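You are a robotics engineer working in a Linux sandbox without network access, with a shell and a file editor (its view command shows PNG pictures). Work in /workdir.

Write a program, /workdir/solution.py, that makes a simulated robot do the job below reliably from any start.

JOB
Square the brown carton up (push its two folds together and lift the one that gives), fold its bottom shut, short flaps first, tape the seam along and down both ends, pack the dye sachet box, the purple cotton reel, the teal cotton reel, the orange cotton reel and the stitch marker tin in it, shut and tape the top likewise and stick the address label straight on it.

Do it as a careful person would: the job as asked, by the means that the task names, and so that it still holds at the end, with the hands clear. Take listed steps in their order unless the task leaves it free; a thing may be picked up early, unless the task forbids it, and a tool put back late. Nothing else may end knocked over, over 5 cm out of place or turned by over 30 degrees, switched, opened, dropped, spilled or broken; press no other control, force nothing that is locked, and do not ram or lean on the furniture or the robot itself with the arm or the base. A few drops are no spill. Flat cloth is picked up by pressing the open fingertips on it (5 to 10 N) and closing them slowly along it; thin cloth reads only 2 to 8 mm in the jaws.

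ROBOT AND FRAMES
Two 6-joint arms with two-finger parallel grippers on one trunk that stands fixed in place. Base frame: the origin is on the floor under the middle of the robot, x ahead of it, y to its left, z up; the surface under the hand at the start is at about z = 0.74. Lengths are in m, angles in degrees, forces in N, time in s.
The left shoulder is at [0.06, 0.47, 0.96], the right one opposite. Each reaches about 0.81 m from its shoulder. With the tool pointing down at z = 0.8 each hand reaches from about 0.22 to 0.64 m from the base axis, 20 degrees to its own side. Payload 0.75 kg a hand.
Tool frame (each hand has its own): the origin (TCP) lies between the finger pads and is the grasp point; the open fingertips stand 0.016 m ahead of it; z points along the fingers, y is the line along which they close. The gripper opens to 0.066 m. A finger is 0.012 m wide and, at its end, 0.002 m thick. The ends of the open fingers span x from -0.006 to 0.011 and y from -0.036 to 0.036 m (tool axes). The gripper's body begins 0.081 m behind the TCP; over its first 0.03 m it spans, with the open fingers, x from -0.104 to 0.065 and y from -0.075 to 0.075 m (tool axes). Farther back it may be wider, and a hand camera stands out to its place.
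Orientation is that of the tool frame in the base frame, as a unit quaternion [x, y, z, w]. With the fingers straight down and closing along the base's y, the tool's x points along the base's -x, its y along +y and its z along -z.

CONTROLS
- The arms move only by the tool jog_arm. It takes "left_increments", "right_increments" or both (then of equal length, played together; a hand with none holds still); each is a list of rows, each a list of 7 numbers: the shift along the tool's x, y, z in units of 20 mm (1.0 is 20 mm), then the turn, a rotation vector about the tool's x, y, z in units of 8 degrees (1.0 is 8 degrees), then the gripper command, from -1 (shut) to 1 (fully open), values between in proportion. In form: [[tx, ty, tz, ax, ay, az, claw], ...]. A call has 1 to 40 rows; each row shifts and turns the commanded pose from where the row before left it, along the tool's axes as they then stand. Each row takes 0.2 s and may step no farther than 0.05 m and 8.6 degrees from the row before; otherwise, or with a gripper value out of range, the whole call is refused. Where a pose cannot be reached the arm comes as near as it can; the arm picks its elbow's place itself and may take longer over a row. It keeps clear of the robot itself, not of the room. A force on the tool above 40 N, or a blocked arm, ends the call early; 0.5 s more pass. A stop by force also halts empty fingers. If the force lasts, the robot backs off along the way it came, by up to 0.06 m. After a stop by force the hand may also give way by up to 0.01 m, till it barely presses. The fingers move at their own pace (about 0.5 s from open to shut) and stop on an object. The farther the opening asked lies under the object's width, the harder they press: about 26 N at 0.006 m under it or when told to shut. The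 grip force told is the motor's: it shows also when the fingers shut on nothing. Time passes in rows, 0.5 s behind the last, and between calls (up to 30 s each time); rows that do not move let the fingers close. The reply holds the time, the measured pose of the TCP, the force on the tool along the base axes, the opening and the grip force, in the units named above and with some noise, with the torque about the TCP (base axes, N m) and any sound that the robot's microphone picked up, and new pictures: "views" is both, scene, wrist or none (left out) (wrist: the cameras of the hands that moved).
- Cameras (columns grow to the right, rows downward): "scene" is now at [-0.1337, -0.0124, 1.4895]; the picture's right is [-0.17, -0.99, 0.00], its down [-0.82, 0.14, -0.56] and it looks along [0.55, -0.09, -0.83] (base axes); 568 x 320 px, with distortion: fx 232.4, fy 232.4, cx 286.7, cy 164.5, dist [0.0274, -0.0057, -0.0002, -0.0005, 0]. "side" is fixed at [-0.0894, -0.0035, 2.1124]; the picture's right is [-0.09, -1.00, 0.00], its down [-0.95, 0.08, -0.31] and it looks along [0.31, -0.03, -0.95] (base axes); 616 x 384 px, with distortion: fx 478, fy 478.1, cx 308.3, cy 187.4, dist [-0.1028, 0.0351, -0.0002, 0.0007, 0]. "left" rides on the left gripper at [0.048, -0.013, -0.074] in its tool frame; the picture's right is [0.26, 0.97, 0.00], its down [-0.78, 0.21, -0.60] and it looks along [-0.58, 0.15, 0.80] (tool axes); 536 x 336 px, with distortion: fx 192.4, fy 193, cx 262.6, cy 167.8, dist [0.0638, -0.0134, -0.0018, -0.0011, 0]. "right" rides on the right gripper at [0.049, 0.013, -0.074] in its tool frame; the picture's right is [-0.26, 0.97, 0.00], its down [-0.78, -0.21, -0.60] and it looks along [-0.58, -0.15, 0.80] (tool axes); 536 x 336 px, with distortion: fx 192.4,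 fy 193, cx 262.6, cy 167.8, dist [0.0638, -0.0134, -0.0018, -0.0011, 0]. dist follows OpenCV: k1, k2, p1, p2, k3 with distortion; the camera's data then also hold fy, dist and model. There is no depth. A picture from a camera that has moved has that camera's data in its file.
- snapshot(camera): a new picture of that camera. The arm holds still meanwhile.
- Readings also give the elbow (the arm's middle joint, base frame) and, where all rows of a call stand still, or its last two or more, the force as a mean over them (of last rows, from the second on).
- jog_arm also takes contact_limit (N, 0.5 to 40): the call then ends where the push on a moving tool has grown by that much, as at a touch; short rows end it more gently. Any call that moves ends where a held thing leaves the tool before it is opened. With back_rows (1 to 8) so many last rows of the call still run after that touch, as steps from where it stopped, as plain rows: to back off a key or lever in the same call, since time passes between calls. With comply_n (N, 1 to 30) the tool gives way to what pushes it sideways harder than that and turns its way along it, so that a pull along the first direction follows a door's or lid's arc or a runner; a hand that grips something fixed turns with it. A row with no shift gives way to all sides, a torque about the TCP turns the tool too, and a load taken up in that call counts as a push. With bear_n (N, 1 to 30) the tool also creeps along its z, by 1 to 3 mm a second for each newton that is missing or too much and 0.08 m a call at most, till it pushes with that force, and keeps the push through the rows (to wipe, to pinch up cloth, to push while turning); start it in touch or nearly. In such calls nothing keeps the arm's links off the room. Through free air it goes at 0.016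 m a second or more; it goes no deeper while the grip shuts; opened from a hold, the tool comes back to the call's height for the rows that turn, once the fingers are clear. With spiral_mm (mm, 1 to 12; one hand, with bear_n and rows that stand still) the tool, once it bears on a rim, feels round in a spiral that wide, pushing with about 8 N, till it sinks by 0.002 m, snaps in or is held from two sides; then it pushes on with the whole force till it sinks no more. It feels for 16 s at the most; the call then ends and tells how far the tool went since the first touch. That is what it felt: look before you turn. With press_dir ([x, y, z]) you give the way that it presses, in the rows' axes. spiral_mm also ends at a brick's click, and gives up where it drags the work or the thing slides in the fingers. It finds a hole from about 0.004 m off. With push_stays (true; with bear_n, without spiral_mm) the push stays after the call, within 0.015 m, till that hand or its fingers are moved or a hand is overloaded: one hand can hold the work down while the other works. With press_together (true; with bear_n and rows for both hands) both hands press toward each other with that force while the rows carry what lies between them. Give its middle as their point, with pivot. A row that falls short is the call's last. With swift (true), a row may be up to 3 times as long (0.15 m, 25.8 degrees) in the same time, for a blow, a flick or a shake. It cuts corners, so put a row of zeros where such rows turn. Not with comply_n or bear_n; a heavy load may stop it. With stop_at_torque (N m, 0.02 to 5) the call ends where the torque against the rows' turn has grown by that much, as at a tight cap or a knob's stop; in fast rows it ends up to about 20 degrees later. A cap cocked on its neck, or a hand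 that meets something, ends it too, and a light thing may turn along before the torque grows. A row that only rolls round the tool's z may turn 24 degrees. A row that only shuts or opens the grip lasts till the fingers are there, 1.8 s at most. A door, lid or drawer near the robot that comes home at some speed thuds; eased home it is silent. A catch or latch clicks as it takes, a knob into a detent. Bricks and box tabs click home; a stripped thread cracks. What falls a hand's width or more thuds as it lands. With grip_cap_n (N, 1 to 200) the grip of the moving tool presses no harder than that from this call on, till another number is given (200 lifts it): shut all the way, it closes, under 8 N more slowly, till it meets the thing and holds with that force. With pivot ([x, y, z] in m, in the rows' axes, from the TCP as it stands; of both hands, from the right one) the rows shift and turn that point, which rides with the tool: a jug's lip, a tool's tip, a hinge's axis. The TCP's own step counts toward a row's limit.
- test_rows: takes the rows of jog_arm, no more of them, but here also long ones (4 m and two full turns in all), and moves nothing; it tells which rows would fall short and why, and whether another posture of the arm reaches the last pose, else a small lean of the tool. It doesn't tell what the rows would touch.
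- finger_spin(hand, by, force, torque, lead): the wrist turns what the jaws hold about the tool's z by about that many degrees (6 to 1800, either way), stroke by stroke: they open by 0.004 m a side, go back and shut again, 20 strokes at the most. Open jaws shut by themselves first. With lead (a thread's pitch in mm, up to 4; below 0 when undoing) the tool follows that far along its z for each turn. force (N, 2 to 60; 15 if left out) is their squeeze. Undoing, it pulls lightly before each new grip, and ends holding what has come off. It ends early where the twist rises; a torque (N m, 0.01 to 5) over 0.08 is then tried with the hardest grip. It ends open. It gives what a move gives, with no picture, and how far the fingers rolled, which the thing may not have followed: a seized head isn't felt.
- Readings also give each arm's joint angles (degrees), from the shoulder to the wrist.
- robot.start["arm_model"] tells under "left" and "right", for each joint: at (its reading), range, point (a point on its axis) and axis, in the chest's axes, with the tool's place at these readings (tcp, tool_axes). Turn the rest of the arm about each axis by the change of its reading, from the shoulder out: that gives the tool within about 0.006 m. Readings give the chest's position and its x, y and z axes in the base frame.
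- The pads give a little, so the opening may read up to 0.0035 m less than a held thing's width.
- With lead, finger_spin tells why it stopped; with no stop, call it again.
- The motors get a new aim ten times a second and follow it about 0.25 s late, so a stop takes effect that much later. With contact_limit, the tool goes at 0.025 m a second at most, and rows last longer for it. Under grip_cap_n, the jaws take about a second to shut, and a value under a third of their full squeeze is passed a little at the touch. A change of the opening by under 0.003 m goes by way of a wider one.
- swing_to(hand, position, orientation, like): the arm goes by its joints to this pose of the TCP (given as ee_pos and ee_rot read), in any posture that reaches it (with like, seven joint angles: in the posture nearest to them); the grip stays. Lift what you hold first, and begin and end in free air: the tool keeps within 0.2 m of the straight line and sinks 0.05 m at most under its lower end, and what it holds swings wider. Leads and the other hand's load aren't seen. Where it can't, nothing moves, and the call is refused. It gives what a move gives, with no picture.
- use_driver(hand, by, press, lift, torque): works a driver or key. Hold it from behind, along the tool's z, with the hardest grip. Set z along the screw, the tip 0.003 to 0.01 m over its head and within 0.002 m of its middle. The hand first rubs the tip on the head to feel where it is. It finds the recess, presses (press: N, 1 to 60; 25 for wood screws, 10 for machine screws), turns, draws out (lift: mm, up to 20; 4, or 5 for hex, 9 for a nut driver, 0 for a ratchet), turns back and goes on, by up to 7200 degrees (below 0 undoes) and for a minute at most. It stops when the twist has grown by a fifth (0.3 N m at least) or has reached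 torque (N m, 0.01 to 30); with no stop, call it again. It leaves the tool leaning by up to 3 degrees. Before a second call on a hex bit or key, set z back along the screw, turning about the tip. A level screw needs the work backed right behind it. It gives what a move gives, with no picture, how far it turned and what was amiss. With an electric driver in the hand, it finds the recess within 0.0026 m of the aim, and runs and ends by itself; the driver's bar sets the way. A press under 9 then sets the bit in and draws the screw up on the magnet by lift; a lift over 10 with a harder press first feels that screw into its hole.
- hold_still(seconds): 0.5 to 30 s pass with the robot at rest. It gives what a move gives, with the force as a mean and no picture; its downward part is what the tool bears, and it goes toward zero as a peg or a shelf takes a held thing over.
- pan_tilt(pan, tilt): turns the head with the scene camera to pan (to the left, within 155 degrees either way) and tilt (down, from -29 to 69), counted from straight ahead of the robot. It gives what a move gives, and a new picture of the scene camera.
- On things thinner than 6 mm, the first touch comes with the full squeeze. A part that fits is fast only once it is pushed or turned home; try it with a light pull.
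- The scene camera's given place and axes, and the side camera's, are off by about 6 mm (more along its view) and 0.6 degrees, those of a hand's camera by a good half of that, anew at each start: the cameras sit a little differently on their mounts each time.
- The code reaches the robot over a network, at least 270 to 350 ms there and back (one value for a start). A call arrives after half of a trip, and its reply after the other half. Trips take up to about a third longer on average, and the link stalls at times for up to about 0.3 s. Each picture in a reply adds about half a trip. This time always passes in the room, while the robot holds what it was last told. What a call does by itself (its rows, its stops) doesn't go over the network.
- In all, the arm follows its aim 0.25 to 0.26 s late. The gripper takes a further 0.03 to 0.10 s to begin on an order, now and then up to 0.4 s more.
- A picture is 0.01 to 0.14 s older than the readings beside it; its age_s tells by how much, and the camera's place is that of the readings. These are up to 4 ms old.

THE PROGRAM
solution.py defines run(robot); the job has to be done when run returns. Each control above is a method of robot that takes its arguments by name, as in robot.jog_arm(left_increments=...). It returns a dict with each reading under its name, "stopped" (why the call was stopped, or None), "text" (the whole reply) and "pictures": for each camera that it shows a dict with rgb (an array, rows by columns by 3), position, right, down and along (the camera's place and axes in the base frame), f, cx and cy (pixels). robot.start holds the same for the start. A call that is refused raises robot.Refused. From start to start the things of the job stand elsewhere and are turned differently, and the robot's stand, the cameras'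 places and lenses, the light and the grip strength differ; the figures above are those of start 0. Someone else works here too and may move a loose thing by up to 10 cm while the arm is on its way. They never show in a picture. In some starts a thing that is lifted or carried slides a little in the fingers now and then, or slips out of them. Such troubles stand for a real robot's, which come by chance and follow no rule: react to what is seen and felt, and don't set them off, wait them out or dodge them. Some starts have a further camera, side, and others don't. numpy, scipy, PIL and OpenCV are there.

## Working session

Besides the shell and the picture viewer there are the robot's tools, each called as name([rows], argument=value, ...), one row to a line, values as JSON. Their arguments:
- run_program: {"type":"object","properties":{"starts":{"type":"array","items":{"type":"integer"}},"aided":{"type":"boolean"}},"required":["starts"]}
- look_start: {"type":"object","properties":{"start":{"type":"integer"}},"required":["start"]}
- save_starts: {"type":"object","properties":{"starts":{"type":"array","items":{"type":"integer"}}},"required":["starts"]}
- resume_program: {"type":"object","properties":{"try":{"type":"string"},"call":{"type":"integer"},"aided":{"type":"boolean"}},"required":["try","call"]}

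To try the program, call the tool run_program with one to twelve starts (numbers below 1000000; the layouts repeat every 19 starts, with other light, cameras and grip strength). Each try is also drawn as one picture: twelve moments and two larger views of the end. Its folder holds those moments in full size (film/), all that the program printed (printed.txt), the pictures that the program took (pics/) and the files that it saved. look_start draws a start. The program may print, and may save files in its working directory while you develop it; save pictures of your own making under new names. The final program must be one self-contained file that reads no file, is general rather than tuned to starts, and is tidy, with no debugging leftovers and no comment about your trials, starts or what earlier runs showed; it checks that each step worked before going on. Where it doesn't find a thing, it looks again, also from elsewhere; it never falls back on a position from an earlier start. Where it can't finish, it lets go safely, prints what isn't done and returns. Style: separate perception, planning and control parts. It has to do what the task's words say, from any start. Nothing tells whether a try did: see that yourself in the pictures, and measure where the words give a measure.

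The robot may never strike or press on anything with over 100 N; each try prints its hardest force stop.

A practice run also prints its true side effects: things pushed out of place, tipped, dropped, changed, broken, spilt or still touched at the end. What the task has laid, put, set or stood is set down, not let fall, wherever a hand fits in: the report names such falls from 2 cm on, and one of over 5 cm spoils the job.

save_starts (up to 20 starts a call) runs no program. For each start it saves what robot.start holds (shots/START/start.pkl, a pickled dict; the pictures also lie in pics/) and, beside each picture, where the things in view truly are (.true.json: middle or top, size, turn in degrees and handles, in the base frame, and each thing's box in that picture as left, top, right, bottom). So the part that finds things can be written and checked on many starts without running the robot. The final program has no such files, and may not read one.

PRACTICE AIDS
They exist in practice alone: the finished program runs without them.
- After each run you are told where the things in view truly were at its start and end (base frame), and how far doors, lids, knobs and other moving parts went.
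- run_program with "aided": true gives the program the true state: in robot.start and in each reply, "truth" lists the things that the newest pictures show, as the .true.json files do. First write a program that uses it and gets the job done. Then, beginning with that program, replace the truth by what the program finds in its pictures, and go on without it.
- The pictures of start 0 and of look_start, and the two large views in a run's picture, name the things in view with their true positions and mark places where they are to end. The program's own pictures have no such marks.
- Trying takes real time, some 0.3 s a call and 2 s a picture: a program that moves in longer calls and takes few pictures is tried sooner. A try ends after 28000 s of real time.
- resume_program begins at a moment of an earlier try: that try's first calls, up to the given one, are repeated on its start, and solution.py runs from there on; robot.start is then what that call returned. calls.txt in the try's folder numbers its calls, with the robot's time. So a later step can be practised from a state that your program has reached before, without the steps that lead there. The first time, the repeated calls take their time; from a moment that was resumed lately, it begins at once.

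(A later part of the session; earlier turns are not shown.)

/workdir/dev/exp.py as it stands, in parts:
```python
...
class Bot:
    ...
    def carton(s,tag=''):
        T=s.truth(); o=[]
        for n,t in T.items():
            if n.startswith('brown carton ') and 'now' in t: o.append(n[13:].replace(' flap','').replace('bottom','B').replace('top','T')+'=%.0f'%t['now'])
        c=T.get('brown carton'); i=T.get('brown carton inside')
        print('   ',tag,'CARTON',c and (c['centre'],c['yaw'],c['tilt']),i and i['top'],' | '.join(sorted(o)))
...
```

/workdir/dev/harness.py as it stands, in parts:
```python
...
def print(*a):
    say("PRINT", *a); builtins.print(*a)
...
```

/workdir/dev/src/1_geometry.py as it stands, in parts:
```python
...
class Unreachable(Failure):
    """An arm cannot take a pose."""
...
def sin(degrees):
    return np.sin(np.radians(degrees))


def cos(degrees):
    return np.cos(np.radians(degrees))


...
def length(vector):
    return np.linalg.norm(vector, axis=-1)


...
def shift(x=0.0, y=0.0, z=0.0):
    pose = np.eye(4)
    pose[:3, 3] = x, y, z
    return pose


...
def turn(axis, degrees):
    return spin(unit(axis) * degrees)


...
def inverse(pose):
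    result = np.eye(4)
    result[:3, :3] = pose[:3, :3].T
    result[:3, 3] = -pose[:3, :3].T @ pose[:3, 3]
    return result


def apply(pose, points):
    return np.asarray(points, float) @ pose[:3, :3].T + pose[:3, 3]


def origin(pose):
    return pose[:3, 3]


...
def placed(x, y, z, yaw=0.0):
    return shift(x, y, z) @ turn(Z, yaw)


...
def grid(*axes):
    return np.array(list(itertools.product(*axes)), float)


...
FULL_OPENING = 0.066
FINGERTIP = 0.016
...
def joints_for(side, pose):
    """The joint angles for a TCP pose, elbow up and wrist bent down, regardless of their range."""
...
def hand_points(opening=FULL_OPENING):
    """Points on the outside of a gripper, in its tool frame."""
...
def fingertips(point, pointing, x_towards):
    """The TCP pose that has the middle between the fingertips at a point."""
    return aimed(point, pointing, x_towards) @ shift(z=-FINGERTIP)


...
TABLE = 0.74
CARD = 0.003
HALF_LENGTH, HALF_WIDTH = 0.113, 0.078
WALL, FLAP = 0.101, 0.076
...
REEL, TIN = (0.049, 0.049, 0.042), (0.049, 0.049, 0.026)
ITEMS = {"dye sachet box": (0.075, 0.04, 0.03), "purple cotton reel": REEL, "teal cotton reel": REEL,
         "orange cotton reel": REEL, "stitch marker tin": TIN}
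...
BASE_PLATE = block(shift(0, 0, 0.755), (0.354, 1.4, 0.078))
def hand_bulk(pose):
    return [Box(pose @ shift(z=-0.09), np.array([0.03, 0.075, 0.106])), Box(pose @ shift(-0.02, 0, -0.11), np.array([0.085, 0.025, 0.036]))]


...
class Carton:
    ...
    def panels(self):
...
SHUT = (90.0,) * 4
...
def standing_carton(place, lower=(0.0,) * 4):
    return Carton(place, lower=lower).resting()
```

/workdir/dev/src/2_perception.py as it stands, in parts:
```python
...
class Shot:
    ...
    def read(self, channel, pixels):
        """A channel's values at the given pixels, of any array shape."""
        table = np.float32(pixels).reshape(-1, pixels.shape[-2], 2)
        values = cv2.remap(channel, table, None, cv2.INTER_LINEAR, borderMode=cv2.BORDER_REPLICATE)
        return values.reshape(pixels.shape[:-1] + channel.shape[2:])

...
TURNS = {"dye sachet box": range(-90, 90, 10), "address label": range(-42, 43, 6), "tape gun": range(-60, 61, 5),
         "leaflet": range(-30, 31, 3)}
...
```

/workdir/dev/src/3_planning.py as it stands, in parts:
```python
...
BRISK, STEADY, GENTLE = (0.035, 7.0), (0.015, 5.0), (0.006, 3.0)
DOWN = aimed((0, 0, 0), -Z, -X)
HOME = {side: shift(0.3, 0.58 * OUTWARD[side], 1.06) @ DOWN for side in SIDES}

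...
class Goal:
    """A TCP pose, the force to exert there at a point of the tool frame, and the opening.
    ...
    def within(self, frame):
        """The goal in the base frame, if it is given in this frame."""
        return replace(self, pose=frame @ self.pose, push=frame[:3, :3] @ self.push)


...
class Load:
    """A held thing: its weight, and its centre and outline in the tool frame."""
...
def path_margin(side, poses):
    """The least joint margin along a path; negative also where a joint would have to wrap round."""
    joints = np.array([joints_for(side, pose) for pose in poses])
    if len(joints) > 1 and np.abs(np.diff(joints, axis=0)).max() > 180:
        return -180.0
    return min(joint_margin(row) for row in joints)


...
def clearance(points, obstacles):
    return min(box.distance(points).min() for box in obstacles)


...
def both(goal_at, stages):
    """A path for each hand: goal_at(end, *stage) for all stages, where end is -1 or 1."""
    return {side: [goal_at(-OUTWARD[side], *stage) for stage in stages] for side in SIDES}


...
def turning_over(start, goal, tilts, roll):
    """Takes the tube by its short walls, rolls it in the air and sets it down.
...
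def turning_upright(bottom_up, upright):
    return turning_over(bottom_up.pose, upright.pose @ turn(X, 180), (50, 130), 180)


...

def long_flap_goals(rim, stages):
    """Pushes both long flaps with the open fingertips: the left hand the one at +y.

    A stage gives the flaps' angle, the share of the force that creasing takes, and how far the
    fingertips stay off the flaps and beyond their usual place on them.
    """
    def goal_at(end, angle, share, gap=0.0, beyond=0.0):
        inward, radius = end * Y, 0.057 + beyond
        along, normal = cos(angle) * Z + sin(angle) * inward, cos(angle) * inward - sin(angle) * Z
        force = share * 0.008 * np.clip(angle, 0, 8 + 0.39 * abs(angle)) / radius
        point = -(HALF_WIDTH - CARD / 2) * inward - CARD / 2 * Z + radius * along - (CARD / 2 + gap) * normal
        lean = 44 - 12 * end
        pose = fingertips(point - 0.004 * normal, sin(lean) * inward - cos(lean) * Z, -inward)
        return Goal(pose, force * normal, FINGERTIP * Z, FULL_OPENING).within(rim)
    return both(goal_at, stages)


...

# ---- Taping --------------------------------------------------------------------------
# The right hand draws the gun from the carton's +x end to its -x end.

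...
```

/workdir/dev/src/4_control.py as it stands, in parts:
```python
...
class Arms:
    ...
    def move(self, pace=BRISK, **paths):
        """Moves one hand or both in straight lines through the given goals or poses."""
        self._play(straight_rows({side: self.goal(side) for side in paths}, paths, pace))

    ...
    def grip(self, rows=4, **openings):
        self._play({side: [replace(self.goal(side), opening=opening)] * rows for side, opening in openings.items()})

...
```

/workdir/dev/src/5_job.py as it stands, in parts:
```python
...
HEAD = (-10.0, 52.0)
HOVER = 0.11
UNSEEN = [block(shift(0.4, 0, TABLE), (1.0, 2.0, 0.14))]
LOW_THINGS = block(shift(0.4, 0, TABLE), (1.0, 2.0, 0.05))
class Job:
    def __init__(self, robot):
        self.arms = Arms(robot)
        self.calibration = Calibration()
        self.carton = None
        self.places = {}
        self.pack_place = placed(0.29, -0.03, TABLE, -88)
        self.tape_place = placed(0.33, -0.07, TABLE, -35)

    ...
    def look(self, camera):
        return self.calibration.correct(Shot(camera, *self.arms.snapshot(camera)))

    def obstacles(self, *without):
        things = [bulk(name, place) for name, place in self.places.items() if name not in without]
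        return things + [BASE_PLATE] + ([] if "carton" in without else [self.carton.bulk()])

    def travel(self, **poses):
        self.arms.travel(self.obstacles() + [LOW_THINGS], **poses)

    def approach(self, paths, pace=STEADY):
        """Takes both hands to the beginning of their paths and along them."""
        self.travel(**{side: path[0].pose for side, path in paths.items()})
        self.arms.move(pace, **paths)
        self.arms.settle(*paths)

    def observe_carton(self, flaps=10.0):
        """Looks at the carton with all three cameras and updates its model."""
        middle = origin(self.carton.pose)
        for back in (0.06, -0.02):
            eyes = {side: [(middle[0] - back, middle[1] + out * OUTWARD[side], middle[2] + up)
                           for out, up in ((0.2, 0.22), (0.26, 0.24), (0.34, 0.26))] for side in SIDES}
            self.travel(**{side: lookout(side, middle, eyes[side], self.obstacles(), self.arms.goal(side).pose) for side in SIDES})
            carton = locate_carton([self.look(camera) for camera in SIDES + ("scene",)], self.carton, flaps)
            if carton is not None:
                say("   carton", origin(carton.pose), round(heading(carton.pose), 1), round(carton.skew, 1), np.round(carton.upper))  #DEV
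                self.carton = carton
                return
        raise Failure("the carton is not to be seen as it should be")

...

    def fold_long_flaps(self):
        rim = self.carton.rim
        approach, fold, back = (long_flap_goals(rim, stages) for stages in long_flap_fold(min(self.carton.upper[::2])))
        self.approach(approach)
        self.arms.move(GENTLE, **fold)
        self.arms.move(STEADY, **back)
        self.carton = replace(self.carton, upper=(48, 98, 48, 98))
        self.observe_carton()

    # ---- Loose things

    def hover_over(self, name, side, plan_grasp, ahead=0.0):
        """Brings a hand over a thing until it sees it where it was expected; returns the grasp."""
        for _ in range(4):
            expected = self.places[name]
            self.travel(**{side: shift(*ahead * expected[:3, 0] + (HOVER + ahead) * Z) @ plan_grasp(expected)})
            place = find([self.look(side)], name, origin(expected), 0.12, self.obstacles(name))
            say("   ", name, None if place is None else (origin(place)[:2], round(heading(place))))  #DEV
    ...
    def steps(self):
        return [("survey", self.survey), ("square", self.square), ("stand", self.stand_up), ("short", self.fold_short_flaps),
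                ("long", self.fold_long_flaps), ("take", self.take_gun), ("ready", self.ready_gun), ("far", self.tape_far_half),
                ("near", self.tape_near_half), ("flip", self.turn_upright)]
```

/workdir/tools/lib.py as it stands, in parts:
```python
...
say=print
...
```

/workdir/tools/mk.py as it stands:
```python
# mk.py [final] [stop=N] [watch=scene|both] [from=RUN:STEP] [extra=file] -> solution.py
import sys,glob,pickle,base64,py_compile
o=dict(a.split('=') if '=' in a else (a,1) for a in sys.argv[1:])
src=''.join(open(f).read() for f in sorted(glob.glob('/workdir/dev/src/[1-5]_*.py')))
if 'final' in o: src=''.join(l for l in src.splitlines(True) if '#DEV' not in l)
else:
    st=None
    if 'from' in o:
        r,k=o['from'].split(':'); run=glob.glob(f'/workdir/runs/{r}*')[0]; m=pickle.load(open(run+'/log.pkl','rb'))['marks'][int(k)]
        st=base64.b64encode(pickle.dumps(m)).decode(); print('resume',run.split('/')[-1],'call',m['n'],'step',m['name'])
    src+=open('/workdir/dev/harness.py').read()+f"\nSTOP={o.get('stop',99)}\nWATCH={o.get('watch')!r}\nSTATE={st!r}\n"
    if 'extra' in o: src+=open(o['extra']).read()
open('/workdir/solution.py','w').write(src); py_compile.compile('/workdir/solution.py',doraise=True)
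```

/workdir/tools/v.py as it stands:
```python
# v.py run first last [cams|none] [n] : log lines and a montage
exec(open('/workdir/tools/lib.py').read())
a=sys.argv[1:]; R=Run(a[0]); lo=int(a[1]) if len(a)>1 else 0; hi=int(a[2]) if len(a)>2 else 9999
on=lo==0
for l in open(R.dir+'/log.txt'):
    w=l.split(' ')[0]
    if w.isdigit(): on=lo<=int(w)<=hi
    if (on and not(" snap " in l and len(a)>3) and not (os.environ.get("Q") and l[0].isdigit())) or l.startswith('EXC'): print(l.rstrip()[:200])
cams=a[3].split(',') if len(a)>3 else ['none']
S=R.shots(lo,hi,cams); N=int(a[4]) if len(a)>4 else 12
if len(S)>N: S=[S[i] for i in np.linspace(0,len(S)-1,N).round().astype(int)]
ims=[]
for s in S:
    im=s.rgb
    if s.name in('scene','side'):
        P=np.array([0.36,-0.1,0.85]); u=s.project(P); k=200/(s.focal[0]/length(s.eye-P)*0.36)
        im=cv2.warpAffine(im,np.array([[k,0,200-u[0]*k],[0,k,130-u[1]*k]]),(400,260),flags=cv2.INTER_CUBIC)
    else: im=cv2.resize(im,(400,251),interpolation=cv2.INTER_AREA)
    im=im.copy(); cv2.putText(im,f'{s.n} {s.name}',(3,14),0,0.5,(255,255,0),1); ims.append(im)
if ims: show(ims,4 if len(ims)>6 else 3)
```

View /workdir/view/a.png

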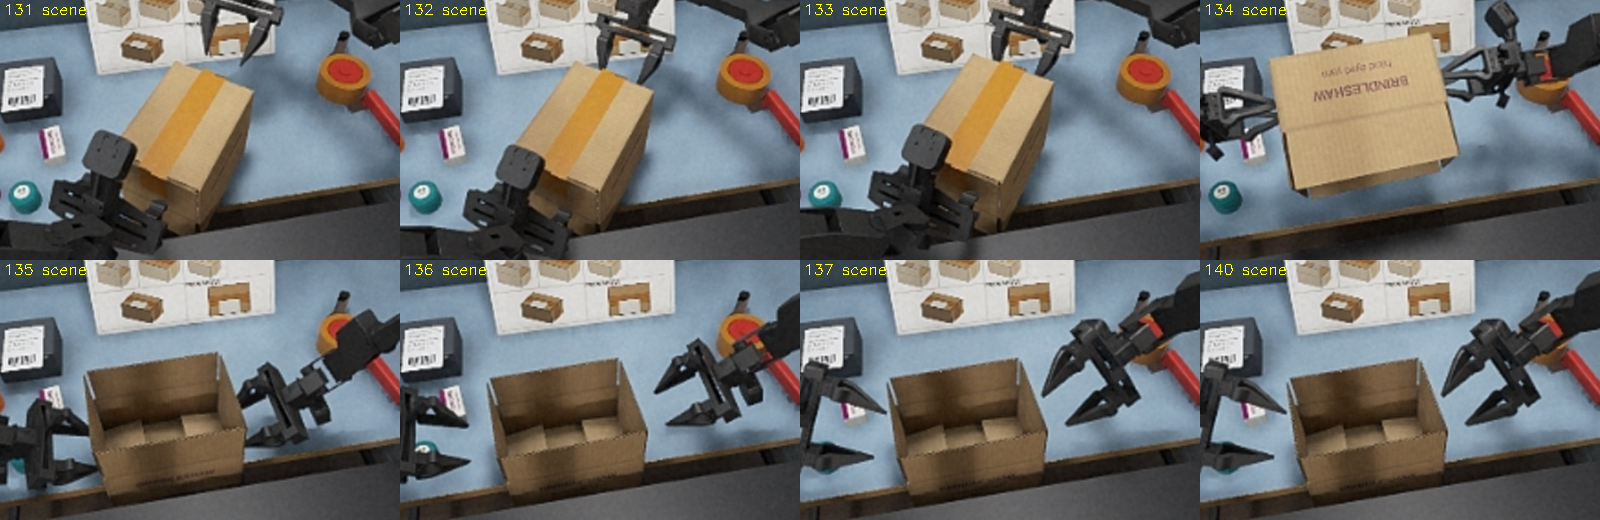

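```bash
cd /workdir
python3 - <<'E'
p='dev/src/3_planning.py'; s=open(p).read()
a=s.index('def long_flap_goals'); b=s.index('# ---- Taping')
s=s[:a]+'''def long_flap_goals(rim, way, stages):
    """Pushes both long flaps in (way 1) or out (way -1) with the open fingertips: the left hand the one at +y.

    A stage gives the flaps' angle, the force on them, and how far the fingertips stay off the flaps
    and beyond their usual place on them.
    """
    def goal_at(end, angle, force, gap=0.0, beyond=0.0):
        inward = end * Y
        along, normal = cos(angle) * Z + sin(angle) * inward, way * (cos(angle) * inward - sin(angle) * Z)
        hinge = -(HALF_WIDTH - CARD / 2) * inward - CARD / 2 * Z
        point = hinge + (FLAP_REACH + beyond) * along - (CARD / 2 + 0.004 + gap) * normal
        lean = 44 - 12 * end if way > 0 else 18
        pose = fingertips(point, sin(lean) * inward - cos(lean) * Z, -way * inward)
        return Goal(pose, force * normal, FINGERTIP * Z, FULL_OPENING).within(rim)
    return both(goal_at, stages)


FLAP_REACH = 0.057


def creasing_force(angle, rest=0.0):
    """What it takes to bend a long flap from where it rests to an angle."""
    return 0.008 * min(abs(angle - rest), 8 + 0.39 * abs(angle)) / FLAP_REACH


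def long_flap_fold(start):
    """The stages of the approach to flaps that stand at the start angle, of the fold, and of the way back."""
    return ([(start, 0, 0.04, 0.05), (start, 0, 0.02)],
            [(angle, creasing_force(angle, start)) for angle in np.linspace(start, 90, 14)],
            [(angle, creasing_force(max(angle, 45), 45)) for angle in range(83, 20, -10)] + [(20, 0, 0.05, 0.04)])


def long_flap_spread():
    """The like stages for bending the upright flaps out, to make room for the hand that packs."""
    return ([(0, 0, 0.01, 0.06), (0, 0, 0.01, 0.008)],
            [(angle, creasing_force(angle), 0, 0.008 * (1 + angle / 80)) for angle in np.linspace(0, -80, 11)],
            [(angle, creasing_force(min(angle, -42), -42)) for angle in range(-72, -20, 10)] + [(-22, 0, 0, 0.06)])


# ---- Picking and packing -------------------------------------------------------------

# Where each thing goes: along and across the carton from its middle, the height of what it stands on, and
# the hand's tilt. All keep to the middle, since the short flaps sweep through the ends when they are folded.
SLOTS = {"dye sachet box": (-0.035, -0.03, 0.005, 5), "purple cotton reel": (0.02, -0.044, 0.004, 12),
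         "teal cotton reel": (0.022, 0.012, 0.004, 0), "orange cotton reel": (-0.022, 0.044, 0.004, -15),
         "stitch marker tin": (0.0, 0.028, 0.006 + REEL[2], -5)}


def item_grip(name, tilt):
    """The TCP's pose in a thing's frame: from above, across its width, tilted about the line between the fingers."""
    return shift(z=max(ITEMS[name][2] - 0.022, 0.008)) @ DOWN @ turn(Y, tilt) @ shift(z=-FINGERTIP)


def item_grasp(name, place, tilt, obstacles):
    """The pose that takes a thing with the most room for the left hand and its joints."""
    def merit(pose):
        room = min(clearance(apply(shift(z=height) @ pose, hand_points()), obstacles) for height in (0, 0.03))
        margin = path_margin("left", [shift(z=HOVER) @ pose, pose])
        return min(room / 0.004, margin / 4, 1) * 100 + min(room, 0.02) * 1000 - abs(joints_for("left", pose)[5]) / 20
    yaws = (0, 180) if name in TURNS else range(0, 360, 15)
    best = max((place @ turn(Z, yaw) @ item_grip(name, tilt) for yaw in yaws), key=merit)
    if merit(best) < 90:
        raise Unreachable(f"the left hand cannot grasp the {name}")
    return best


def packing_pose(carton, name):
    along, across, height, tilt = SLOTS[name]
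    return carton.pose @ placed(along, across, height - WALL / 2 - CARD / 2, 90) @ item_grip(name, tilt)


'''+s[b:]
s=s.replace("HOME = {side","HOVER = 0.11\nHOME = {side")
open(p,'w').write(s)
p='dev/src/5_job.py'; s=open(p).read()
s=s.replace("HOVER = 0.11\n","")
a=s.index('    def fold_long_flaps'); b=s.index('    # ---- Loose things')
s=s[:a]+'''    def bend_long_flaps(self, way, stages, rest):
        approach, bend, back = (long_flap_goals(self.carton.rim, way, part) for part in stages)
        self.approach(approach)
        self.arms.move(GENTLE, **bend)
        self.arms.move(STEADY, **back)
        self.carton = replace(self.carton, upper=(rest, self.carton.upper[1], rest, self.carton.upper[3]))
        self.observe_carton()

    def fold_long_flaps(self):
        self.bend_long_flaps(1, long_flap_fold(min(self.carton.upper[::2])), 46)

    def spread_long_flaps(self):
        self.bend_long_flaps(-1, long_flap_spread(), -42)

'''+s[b:]
s=s.replace('''    # ---- Taping
''','''    def pack(self, name):
        arms = self.arms
        grasp = self.hover_over(name, "left", lambda place: item_grasp(name, place, SLOTS[name][3], self.obstacles(name)))
        arms.move(STEADY, left=[shift(z=0.06) @ grasp, shift(z=0.03) @ grasp])
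        arms.move(GENTLE, left=grasp)
        arms.grip(left=0.0)
        del self.places[name]
        arms.move(STEADY, left=shift(z=HOVER) @ grasp)
        pose = packing_pose(self.carton, name)
        arms.hands["left"].load = Load(0.3, np.zeros(3), grid((-0.04, 0.04), (-0.025, 0.025), (0.04,)))
        self.travel(left=shift(z=TABLE + 0.24 - pose[2, 3]) @ pose)
        arms.move(STEADY, left=shift(z=0.03) @ pose)
        arms.move(GENTLE, left=pose)
        arms.grip(left=ITEMS[name][1] + 0.008)
        arms.hands["left"].load = None
        arms.move(STEADY, left=shift(z=0.09) @ pose)
        self.look("left")  #DEV
        say("   ", [(t["name"][:6], np.round(apply(inverse(self.carton.pose), np.array(t["centre"]) + (-0.003, -0.002, 0)) * 1000 + (0, 0, 52)).astype(int).tolist(), t.get("tilt")) for t in self.arms.robot.last.get("truth", []) if t["name"] in ITEMS and t["name"] not in self.places])  #DEV
        arms.move(STEADY, left=Goal(shift(z=TABLE + 0.24 - pose[2, 3]) @ pose, opening=FULL_OPENING))

    def pack_all(self):
        self.travel(right=HOME["right"])
        for name in ITEMS:
            self.pack(name)
        self.observe_carton()

    # ---- Taping
''')
s=s.replace('''("flip", self.turn_upright)]''','''("flip", self.turn_upright), ("spread", self.spread_long_flaps), ("pack", self.pack_all)]''')
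open(p,'w').write(s)
E
cat > /tmp/h.py <<'E'
exec(open('/workdir/tools/lib.py').read())
c=replace(standing_carton(placed(0.29,-0.03,TABLE,-88),SHUT),upper=(-42,0,-42,0))
P=long_flap_goals(c.rim,-1,sum(long_flap_spread(),[]))
for a,b in list(zip(P['left'],P['right']))[::4]: print(np.round(joints_for('left',a.pose)),np.round(joints_for('right',b.pose)),round(clearance(apply(a.pose,hand_points()),hand_bulk(b.pose)),3),round(clearance(apply(b.pose,hand_points()),[BASE_PLATE]),3))
def dense(o):
    h=hand_points(o); return np.vstack([h]+[(a+b)/2 for a,b in itertools.combinations(h,2) if length(a-b)<0.06])
for n,(u,v,h,t) in SLOTS.items():
    row=[]
    for tilt in (-25,-20,-15,-10,-5,0,5,10,15,20):
        SLOTS[n]=(u,v,h,tilt); p=packing_pose(c,n); row.append(int(1000*min(clearance(apply(shift(z=z)@p,dense(ITEMS[n][1]+0.008)),c.panels()) for z in np.arange(0,0.15,0.01))))
    SLOTS[n]=(u,v,h,t); print(n,row,np.round(joints_for('left',packing_pose(c,n))))
E
python3 /tmp/h.py
```

```text
[ 54.  60.  12.  17. 118.  63.] [  77.   19.   83.  -18.   74. -101.] 0.054 0.133
[ 52.  65.  12.  16. 113.  59.] [ 80.  21.  91. -19.  66. -94.] 0.109 0.072
[ 50.  67.  12.  15. 112.  56.] [ 84.  21.  94. -20.  64. -89.] 0.167 0.052
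[ 49.  70.  12.  15. 110.  55.] [ 86.  23.  96. -21.  60. -86.] 0.195 0.023
[ 50.  67.  12.  15. 112.  57.] [ 83.  21.  93. -20.  64. -90.] 0.153 0.054
dye sachet box [-1, -1, -1, -1, -1, -1, 0, 0, -1, -1] [65. 46. 75.  5. 61. 64.]
purple cotton reel [-1, -1, -1, -1, -1, 0, -1, 1, 1, 0] [66. 57. 51. 11. 76. 65.]
teal cotton reel [0, -1, 0, 7, 7, 0, 0, 0, -1, -1] [65. 59. 48. -0. 74. 67.]
orange cotton reel [13, 12, 10, 0, 0, 0, 0, -1, -1, -1] [ 66.  48.  71. -17.  57.  76.]
stitch marker tin [9, 18, 27, 32, 21, 13, 5, 3, -1, 0] [64. 50. 58. -5. 70. 68.]
```

```bash
cd /workdir; python3 - <<'E'
p='dev/src/3_planning.py'; s=open(p).read()
a=s.index('def long_flap_goals'); b=s.index('def creasing_force')
s=s[:a]+'''FLAP_REACH = 0.057


def long_flap_place(inward, angle, reach):
    """A point in the middle plane of a long flap, and the way that it goes when the flap is folded in."""
    hinge = -(HALF_WIDTH - CARD / 2) * inward - CARD / 2 * Z
    return hinge + reach * (cos(angle) * Z + sin(angle) * inward), cos(angle) * inward - sin(angle) * Z


def long_flap_goals(rim, stages):
    """Pushes both long flaps in with the open fingertips: the left hand the one at +y.

    A stage gives the flaps' angle, the force on them, and how far the fingertips stay off the flaps
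    and beyond their usual place on them.
    """
    def goal_at(end, angle, force, gap=0.0, beyond=0.0):
        point, normal = long_flap_place(end * Y, angle, FLAP_REACH + beyond)
        lean = 44 - 12 * end
        pose = fingertips(point - (0.0055 + gap) * normal, sin(lean) * end * Y - cos(lean) * Z, -end * Y)
        return Goal(pose, force * normal, FINGERTIP * Z, FULL_OPENING).within(rim)
    return both(goal_at, stages)


def spreading_goals(rim, stages):
    """Pushes both long flaps out with the shut fingertips, the left hand the one at -y; the stages are as above."""
    def goal_at(end, angle, force, gap=0.0, beyond=0.0):
        point, normal = long_flap_place(-end * Y, angle, FLAP_REACH + beyond)
        pose = fingertips(point + (0.0055 + gap) * normal, -0.2 * end * Y - 0.45 * end * X - Z, -end * Y)
        return Goal(pose, -force * normal, FINGERTIP * Z, 0.0).within(rim)
    return both(goal_at, stages)


'''+s[b:]
a=s.index('SLOTS = {'); b=s.index('def item_grip')
s=s[:a]+'''SLOTS = {"dye sachet box": (-0.027, -0.03, 0.005, -90, -20), "purple cotton reel": (0.024, -0.042, 0.004, -90, -20),
         "teal cotton reel": (0.024, 0.014, 0.004, 90, -12), "orange cotton reel": (-0.022, 0.042, 0.004, 90, -20),
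         "stitch marker tin": (0.0, 0.028, 0.006 + REEL[2], 90, -12)}


'''+s[b:]
s=s.replace("along, across, height, tilt = SLOTS[name]","along, across, height, yaw, tilt = SLOTS[name]").replace("CARD / 2, 90) @ item_grip","CARD / 2, yaw) @ item_grip")
s=s.replace("max(ITEMS[name][2] - 0.022, 0.008)","max(ITEMS[name][2] - 0.018, 0.01)")
open(p,'w').write(s)
p='dev/src/5_job.py'; s=open(p).read()
s=s.replace("def bend_long_flaps(self, way, stages, rest)","def bend_long_flaps(self, goals, stages, rest)").replace("(long_flap_goals(self.carton.rim, way, part) for","(goals(self.carton.rim, part) for")
s=s.replace("bend_long_flaps(1, ","bend_long_flaps(long_flap_goals, ").replace("bend_long_flaps(-1, ","bend_long_flaps(spreading_goals, ").replace("SLOTS[name][3]","SLOTS[name][4]")
s=s.replace('''        self.travel(**{side: path[0].pose for side, path in paths.items()})
        self.arms.move(pace, **paths)''','''        self.travel(**{side: path[0].pose for side, path in paths.items()})
        self.arms.grip(rows=2, **{side: path[0].opening for side, path in paths.items()})
        self.arms.move(pace, **paths)''')
s=s.replace('''        middle = origin(self.carton.pose)
        for back''','''        middle = origin(self.carton.pose)
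        self.arms.grip(rows=1, left=FULL_OPENING, right=FULL_OPENING)
        for back''')
open(p,'w').write(s)
E
cat > /tmp/h.py <<'E'
exec(open('/workdir/tools/lib.py').read())
c=replace(standing_carton(placed(0.29,-0.03,TABLE,-88),SHUT),upper=(-42,0,-42,0))
P=spreading_goals(c.rim,sum(long_flap_spread(),[]))
for a,b in list(zip(P['left'],P['right']))[::3]: print(np.round(joints_for('left',a.pose)),np.round(joints_for('right',b.pose)),round(clearance(apply(a.pose,hand_points(0)),hand_bulk(b.pose)),3),round(clearance(apply(a.pose,hand_points(0)),[BASE_PLATE]),3))
def dense(o):
    h=hand_points(o); return np.vstack([h]+[(a+b)/2 for a,b in itertools.combinations(h,2) if length(a-b)<0.06])
for n,(u,v,h,y,t) in SLOTS.items():
    row=[]
    for tilt in (-30,-25,-20,-15,-10,-5,0):
        SLOTS[n]=(u,v,h,y,tilt); p=packing_pose(c,n); row.append(int(1000*min(clearance(apply(shift(z=z)@p,dense(ITEMS[n][1]+0.008)),c.panels()) for z in np.arange(0,0.15,0.01))))
    SLOTS[n]=(u,v,h,y,t); print(n,row,np.round(joints_for('left',packing_pose(c,n))),np.round(joints_for('left',shift(z=0.2)@packing_pose(c,n))))
E
python3 /tmp/h.py
```

```text
[  73.   17.   88.   -5.   49. -100.] [47. 27. 71. 26. 73. 37.] 0.049 0.133
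[ 75.  20.  94.  -8.  40. -96.] [45. 33. 73. 27. 68. 32.] 0.076 0.077
[ 79.  19.  97. -10.  39. -91.] [44. 37. 67. 27. 70. 31.] 0.121 0.063
[ 81.  21.  99. -13.  36. -86.] [42. 41. 63. 27. 70. 30.] 0.155 0.045
[ 82.  23. 100. -15.  33. -83.] [42. 44. 62. 27. 69. 29.] 0.173 0.023
[ 80.  20.  98. -12.  37. -87.] [43. 40. 64. 27. 70. 30.] 0.146 0.047
[ 77.  20.  96.  -9.  39. -93.] [44. 35. 70. 27. 68. 31.] 0.099 0.064
dye sachet box [-1, 0, 5, 7, 3, 0, 0] [  60.   53.   63.   18.   74. -125.] [  60.   42.   45.   18.  102. -116.]
purple cotton reel [5, 11, 11, 10, 1, 1, 1] [  63.   63.   41.   18.   85. -118.] [  63.   59.   12.   20.  117. -107.]
teal cotton reel [0, 0, 0, 2, 9, 9, 1] [ 69.  55.  55. -12.  66.  76.] [ 69.  52.  22. -12. 102.  68.]
orange cotton reel [5, 11, 13, 13, 1, 1, 1] [ 68.  47.  74. -23.  55.  82.] [ 68.  34.  56. -19.  83.  71.]
stitch marker tin [1, 10, 19, 29, 34, 23, 15] [ 67.  48.  63. -12.  65.  74.] [ 67.  45.  29. -11. 101.  66.]
```

```bash
cd /workdir; python3 - <<'E'
p='dev/src/3_planning.py'; s=open(p).read()
s=s.replace("return turning_over(bottom_up.pose, upright.pose @ turn(X, 180), (50, 130), 180)","return turning_over(bottom_up.pose @ shift(z=-0.012), upright.pose @ shift(z=0.012) @ turn(X, 180), (50, 130), 180)")
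s=s.replace("(-0.027, -0.03, 0.005, -90, -20)","(-0.027, -0.03, 0.005, -90, -16)").replace("(0.024, 0.014, 0.004, 90, -12)","(0.024, 0.014, 0.004, 90, -8)")
open(p,'w').write(s)
p='dev/src/5_job.py'; s=open(p).read()
s=s.replace("placed(0.29, -0.03, TABLE, -88)","placed(0.29, 0.02, TABLE, -88)").replace("TABLE + 0.24 - pose","TABLE + 0.23 - pose")
open(p,'w').write(s)
E
cat > dev/x3.py <<'E'
Job.turn_upright = (lambda old: lambda s: (setattr(s, "pack_place", placed(0.29, 0.02, TABLE, -88)), old(s)))(Job.turn_upright)
E
python3 tools/mk.py from=053:9 extra=dev/x3.py
```

```text
resume 053_start15 call 130 step end
```

resume_program(try="053_start15", call=130, aided=true)

```text
start 15: the program ran to its end; ended at 563 s after 95 calls; force stops 0; side effects: none; picture: runs/057_start15/film.png
truly, at the start (base frame, m): brown carton middle [0.442, -0.045, 0.742], turned -90.0 degrees; dye sachet box middle [0.449, 0.183, 0.755], turned 10.0 degrees; brown carton inside top [0.397, -0.045, 0.818], turned -90.0 degrees; purple cotton reel middle [0.362, 0.306, 0.761], turned -159.0 degrees; teal cotton reel middle [0.337, 0.23, 0.761], turned -80.0 degrees; orange cotton reel middle [0.479, 0.308, 0.761], turned -128.0 degrees; stitch marker tin middle [0.38, 0.399, 0.753], turned 77.0 degrees; address label middle [0.562, 0.23, 0.815], turned -90.0 degrees; brown carton left bottom flap middle [0.357, -0.01, 0.748], turned to 0.0 degrees (shut 90.0, open 0.0); brown carton front bottom flap middle [0.353, -0.045, 0.742], turned to 0.0 degrees (shut 90.0, open 0.0); brown carton left wall middle [0.442, -0.01, 0.748], turned to 2.0 degrees (shut 90.0, open 0.0); brown carton back bottom flap middle [0.353, -0.195, 0.751], turned to 0.0 degrees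 (shut 90.0, open 0.0); brown carton left top flap middle [0.527, -0.01, 0.748], turned to 0.0 degrees (shut 90.0, open 0.0); brown carton back wall middle [0.442, -0.195, 0.751], turned to 178.0 degrees (shut 90.0, open 0.0); brown carton front top flap middle [0.531, -0.045, 0.742], turned to 0.0 degrees (shut 90.0, open 0.0); brown carton back top flap middle [0.531, -0.195, 0.751], turned to 0.0 degrees (shut 90.0, open 0.0)
truly, at the end (base frame, m): brown carton middle [0.363, 0.017, 0.792], turned -89.0 degrees; dye sachet box middle [0.256, 0.05, 0.762], turned -8.0 degrees; brown carton inside top [0.287, 0.016, 0.748], turned -89.0 degrees; purple cotton reel middle [0.242, -0.01, 0.766], turned 81.0 degrees; teal cotton reel middle [0.298, -0.012, 0.767], turned -49.0 degrees; orange cotton reel middle [0.336, 0.043, 0.767], turned -114.0 degrees; stitch marker tin middle [0.317, 0.021, 0.801], turned 93.0 degrees; address label middle [0.562, 0.23, 0.815], turned -90.0 degrees; brown carton right top flap middle [0.288, -0.098, 0.877], turned to 1.3 degrees (shut 90.0, open 0.0); brown carton left top flap middle [0.285, 0.125, 0.877], turned to -0.3 degrees (shut 90.0, open 0.0); brown carton right wall middle [0.288, -0.099, 0.792], turned to 87.4 degrees (shut 90.0, open 0.0); brown carton left wall middle [0.285, 0.125, 0.792], turned to 87.4 degrees (shut 90.0, open 0.0); brown carton back top flap middle [0.186, 0.009, 0.873], turned to -37.7 degrees (shut 90.0, open 0.0); brown carton back wall middle [0.21, 0.009, 0.792], turned to 92.6 degrees (shut 90.0, open 0.0); brown carton front top flap middle [0.386, 0.018, 0.874], turned to -37.1 degrees (shut 90.0, open 0.0); brown carton right bottom flap middle [0.286, -0.061, 0.745], turned to 90.0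 degrees (shut 90.0, open 0.0)
truly, parts that move: brown carton left bottom flap turns from 90 (shut) to 0 (open) degrees: 0 at the start, 0 to 104.2 on the way, 90 at the end; brown carton front bottom flap turns from 90 (shut) to 0 (open) degrees: 0 at the start, 0 to 90.6 on the way, 90.3 at the end; brown carton left wall turns from 90 (shut) to 0 (open) degrees: 2 at the start, 2 to 87.4 on the way, 87.4 at the end; brown carton back bottom flap turns from 90 (shut) to 0 (open) degrees: 0 at the start, 0 to 90.7 on the way, 90.3 at the end; brown carton left top flap turns from 90 (shut) to 0 (open) degrees: 0 at the start, -0.3 to 0 on the way, -0.3 at the end; brown carton back wall turns from 90 (shut) to 0 (open) degrees: 178 at the start, 92.6 to 178 on the way, 92.6 at the end; brown carton front top flap turns from 90 (shut) to 0 (open) degrees: 0 at the start, -75.8 to 1.3 on the way, -37.1 at the end; brown carton back top flap turns from 90 (shut) to 0 (open) degrees: 0 at the start, -76.9 to 0.3 on the way, -37.7 at the end
```

```bash
cd /workdir; python3 tools/v.py - 141 999 left,scene 16 | cut -c1-170 | grep -v "jog_ | l \[.*066" | grep -v "^  *[~^]"
```

```text
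146 t391 approach:1421 jog_ | l [0.223 0.022 0.975] e[ 0 -2  1] r0.6 o0.0000 | r [0.347 0.014 0.975] e[-3  0  1] r0.4 o0.0000
147 t393 approach:1422 jog_ | l [0.223 0.023 0.922] e[ 0 -1  0] r0.2 o0.0000 | r [0.349 0.015 0.922] e[-1  2  0] r0.3 o0.0000
148 t398 bend_long_flaps:1526 jog_ | l [0.156 0.024 0.871] e[ 4  1 -1] r0.3 F[ 2 -2  9] T0.21 o0.0000 | r [0.418 0.02  0.87 ] e[-3  5 -2] r0.8 F[-13 -11   5] T0.20 o0.000
149 t401 bend_long_flaps:1527 jog_ | l [0.17  0.023 0.968] e[ 2 -1  1] r0.2 o0.0000 | r [0.406 0.012 0.967] e[ 2 -3  0] r0.5 o0.0000
150 t402 observe_carton:1428 jog_ | l [0.169 0.022 0.971] e[ 1 -1  4] r0.3 | r [0.407 0.012 0.967] e[ 2 -2 -1] r0.3
      confirm 0.0014492016678531476 207 0.9764150943396226
   carton [0.2877 0.0191 0.792 ] -88.6 91.8 [-33.   2. -37.   1.]
== 11 pack (call 154)
    dye sachet box (array([0.443 , 0.1831]), 10)
158 t418 pack:1555 jog_ | l [0.45  0.186 0.797] e[2 2 0] r0.6
159 t420 pack:1556 jog_ | l [0.449 0.186 0.768] e[2 2 0] r0.6
160 t422 pack:1557 jog_ | l [0.449 0.186 0.768] e[1 2 0] r0.5 o0.0383
161 t424 pack:1559 jog_ | l [0.45  0.186 0.881] e[2 2 3] r0.4 o0.0383
163 t430 pack:1563 jog_ | l [0.259 0.046 0.802] e[-2  0  0] r0.1 o0.0383
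164 t432 pack:1564 jog_ | l [0.26  0.045 0.775] e[-1  0  2] r0.2 o0.0383
165 t435 pack:1565 jog_ | l [0.26  0.045 0.775] e[-1 -1  2] r0.1 o0.0483
166 t437 pack:1567 jog_ | l [0.261 0.044 0.864] e[ 0 -1  2] r0.4 o0.0483
    [('dye sa', [-25, -30, 22], 9)]
168 t440 pack:1570 jog_ | l [0.262 0.043 0.972] e[ 0 -2  2] r0.3
    purple cotton reel (array([0.358 , 0.3051]), 0)
171 t447 pack:1555 jog_ | l [0.356 0.31  0.81 ] e[0 1 1] r0.2
172 t449 pack:1556 jog_ | l [0.356 0.31  0.78 ] e[1 0 1] r0.3
173 t451 pack:1557 jog_ | l [0.356 0.311 0.779] e[1 1 0] r0.5 o0.0473
174 t453 pack:1559 jog_ | l [0.356 0.31  0.89 ] e[1 0 1] r0.4 o0.0473
176 t461 pack:1563 jog_ | l [ 0.251 -0.006  0.814] e[-1  0  1] r0.2 o0.0473
177 t463 pack:1564 jog_ | l [ 0.251 -0.007  0.786] e[ 0 -1  3] r0.2 o0.0473
178 t465 pack:1565 jog_ | l [ 0.252 -0.006  0.786] e[ 0 -1  3] r0.3 o0.0572
179 t467 pack:1567 jog_ | l [ 0.252 -0.009  0.875] e[ 0 -3  2] r0.4 o0.0572
    [('dye sa', [-36, -30, 22], 0), ('purple', [23, -44, 27], 7)]
181 t470 pack:1570 jog_ | l [ 0.251 -0.007  0.971] e[-1 -1  1] r0.6
    teal cotton reel (array([0.332 , 0.2281]), 0)
184 t478 pack:1555 jog_ | l [0.331 0.229 0.811] e[1 0 1] r0.2
185 t480 pack:1556 jog_ | l [0.331 0.23  0.781] e[1 1 1] r0.4
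186 t482 pack:1557 jog_ | l [0.331 0.231 0.78 ] e[1 2 0] r0.4 o0.0473
187 t484 pack:1559 jog_ | l [0.332 0.229 0.892] e[2 0 2] r0.4 o0.0473
189 t491 pack:1563 jog_ | l [ 0.301 -0.005  0.814] e[1 0 0] r0.4 o0.0473
190 t493 pack:1564 jog_ | l [ 0.301 -0.005  0.787] e[ 1 -1  3] r0.5 o0.0473
191 t496 pack:1565 jog_ | l [ 0.301 -0.005  0.787] e[ 1 -1  3] r0.7 o0.0572
192 t498 pack:1567 jog_ | l [ 0.3   -0.007  0.877] e[ 0 -2  3] r0.3 o0.0572
    [('dye sa', [-36, -30, 22], 0), ('purple', [23, -43, 27], 6), ('teal c', [23, 18, 27], 7)]
194 t500 pack:1570 jog_ | l [ 0.299 -0.007  0.974] e[-1 -3  4] r0.6
    orange cotton reel (array([0.475 , 0.3061]), 0)
197 t506 pack:1555 jog_ | l [0.471 0.308 0.811] e[1 1 1] r0.3
198 t508 pack:1556 jog_ | l [0.47  0.309 0.781] e[1 2 2] r0.5
199 t510 pack:1557 jog_ | l [0.47  0.309 0.781] e[1 2 2] r0.7 o0.0475
200 t513 pack:1559 jog_ | l [0.471 0.309 0.892] e[2 2 3] r0.6 o0.0475
202 t519 pack:1563 jog_ | l [0.323 0.042 0.814] e[-1  0  1] r0.4 o0.0475
203 t521 pack:1564 jog_ | l [0.332 0.042 0.797] e[ 9  0 14] r1.9 o0.0475
204 t523 pack:1565 jog_ | l [0.325 0.042 0.785] e[1 0 2] r0.6 o0.0575
205 t525 pack:1567 jog_ | l [0.324 0.04  0.877] e[ 0 -2  4] r0.3 o0.0575
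    [('dye sa', [-30, -34, 22], 0), ('purple', [30, -49, 26], 6), ('teal c', [33, 7, 27], 7), ('orange', [-21, 45, 27], 8)]
207 t528 pack:1570 jog_ | l [0.324 0.039 0.974] e[ 0 -3  4] r0.3
    stitch marker tin (array([0.381 , 0.3961]), 0)
210 t534 pack:1555 jog_ | l [0.379 0.397 0.799] e[1 0 3] r0.3
211 t536 pack:1556 jog_ | l [0.379 0.397 0.768] e[1 0 3] r0.4
212 t538 pack:1557 jog_ | l [0.379 0.397 0.768] e[1 0 2] r0.4 o0.0470
213 t540 pack:1559 jog_ | l [0.379 0.397 0.878] e[1 0 3] r0.3 o0.0470
215 t547 pack:1563 jog_ | l [0.314 0.02  0.846] e[1 1 2] r0.5 o0.0470
216 t549 pack:1564 jog_ | l [0.314 0.019 0.816] e[1 0 2] r0.5 o0.0470
217 t552 pack:1565 jog_ | l [0.314 0.019 0.816] e[2 0 2] r0.5 o0.0570
218 t554 pack:1567 jog_ | l [0.314 0.017 0.908] e[ 2 -3  4] r0.4 o0.0570
    [('dye sa', [-30, -34, 22], 0), ('purple', [30, -49, 26], 6), ('teal c', [33, 7, 27], 7), ('orange', [-21, 46, 27], 8), ('stitch', [1, 26, 61], 2)]
220 t556 pack:1570 jog_ | l [0.314 0.016 0.974] e[ 2 -3  4] r0.4
221 t557 observe_carton:1428 jog_ | l [0.314 0.016 0.974] e[ 2 -3  4] r0.4 | r [ 0.3   -0.581  1.06 ] e[ 0 -1  0] r0.1
      confirm 0.03916836829404121 232 0.9789029535864979
   carton [0.2825 0.0116 0.792 ] -89.2 91.9 [-37.   2. -36.   1.]
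== 12 end (call 225)
```

View /workdir/view/a.png

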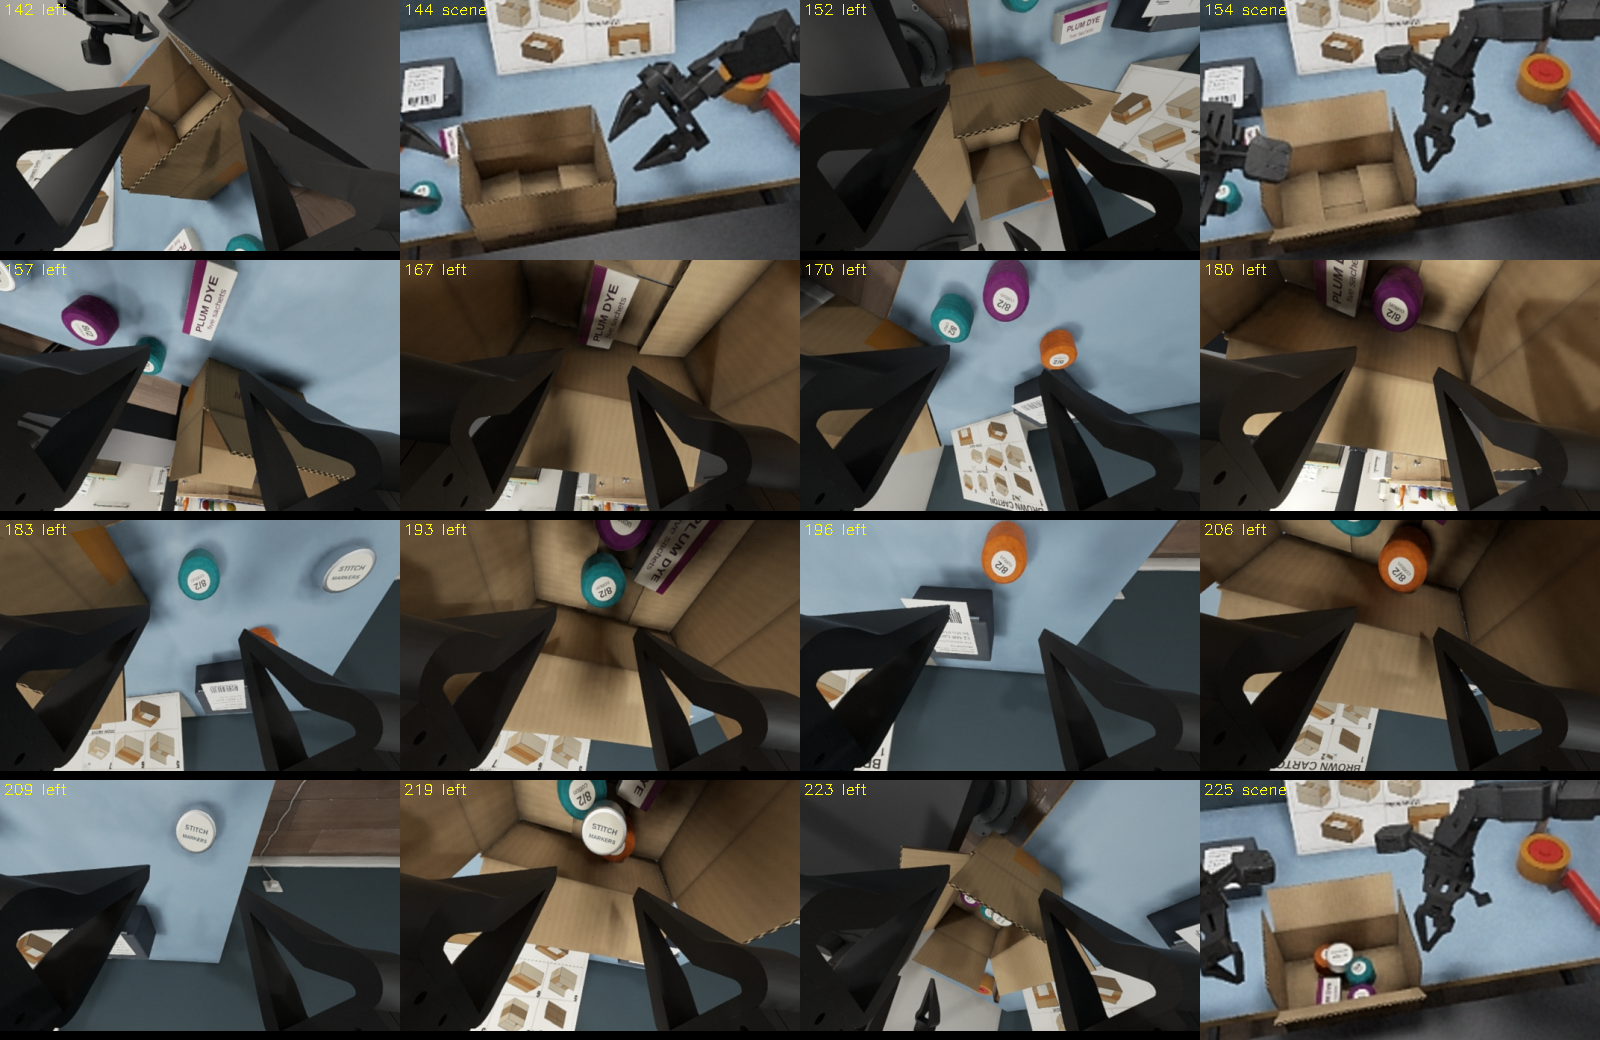

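```bash
cd /workdir
python3 - <<'E'
p='dev/src/3_planning.py'; s=open(p).read()
a=s.index('# Where each thing goes'); b=s.index('def item_grip')
s=s[:a]+'''# Where each thing goes: along and across the carton from its middle, the height of what it stands on, and
# the hand's turn and tilt. All keep to the middle, since the short flaps sweep through the ends when they are folded.
SLOTS = {"dye sachet box": (-0.029, -0.031, 0.005, -90, -16), "purple cotton reel": (0.026, -0.043, 0.005, -90, -20),
         "teal cotton reel": (0.022, 0.012, 0.005, 68, -10), "orange cotton reel": (-0.022, 0.043, 0.005, 108, -20),
         "stitch marker tin": (0.0, 0.0275, 0.006 + REEL[2], 90, -12)}


'''+s[b:]
open(p,'w').write(s)
p='dev/src/5_job.py'; s=open(p).read()
s=s.replace('''("pack", self.pack_all)]''','''("pack", self.pack_all),
                ("short", self.fold_short_flaps), ("long", self.fold_long_flaps), ("take", self.take_gun), ("ready", self.ready_gun), ("far", self.tape_far_half),
                ("near", self.tape_near_half)]''')
s=s.replace("long_flap_spread(), -42)","long_flap_spread(), -37)")
open(p,'w').write(s)
E
sed -i 's/upper=(-42,0,-42,0)/upper=(-37,0,-37,0)/; s/placed(0.29,-0.03/placed(0.29,0.02/' /tmp/h.py; python3 /tmp/h.py | tail -5; python3 tools/mk.py from=057:12
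```

```text
dye sachet box [0, 0, 5, 5, 0, -1, 0] [  58.   43.   83.   16.   63. -128.] [  58.   28.   68.   14.   92. -120.]
purple cotton reel [6, 8, 9, 8, 2, 1, -1] [  61.   51.   64.   18.   75. -123.] [  61.   41.   43.   18.  104. -114.]
teal cotton reel [-1, 0, -1, 0, 6, 4, -1] [66. 43. 79. -9. 52. 51.] [66. 30. 61. -7. 82. 46.]
orange cotton reel [5, 11, 8, 2, -1, -1, -1] [ 66.  43.  82. -24.  57.  99.] [ 66.  29.  66. -20.  84.  88.]
stitch marker tin [1, 9, 18, 28, 28, 18, 13] [ 65.  39.  80. -13.  57.  74.] [ 65.  29.  58. -11.  88.  67.]
resume 057_start15 call 225 step end
```

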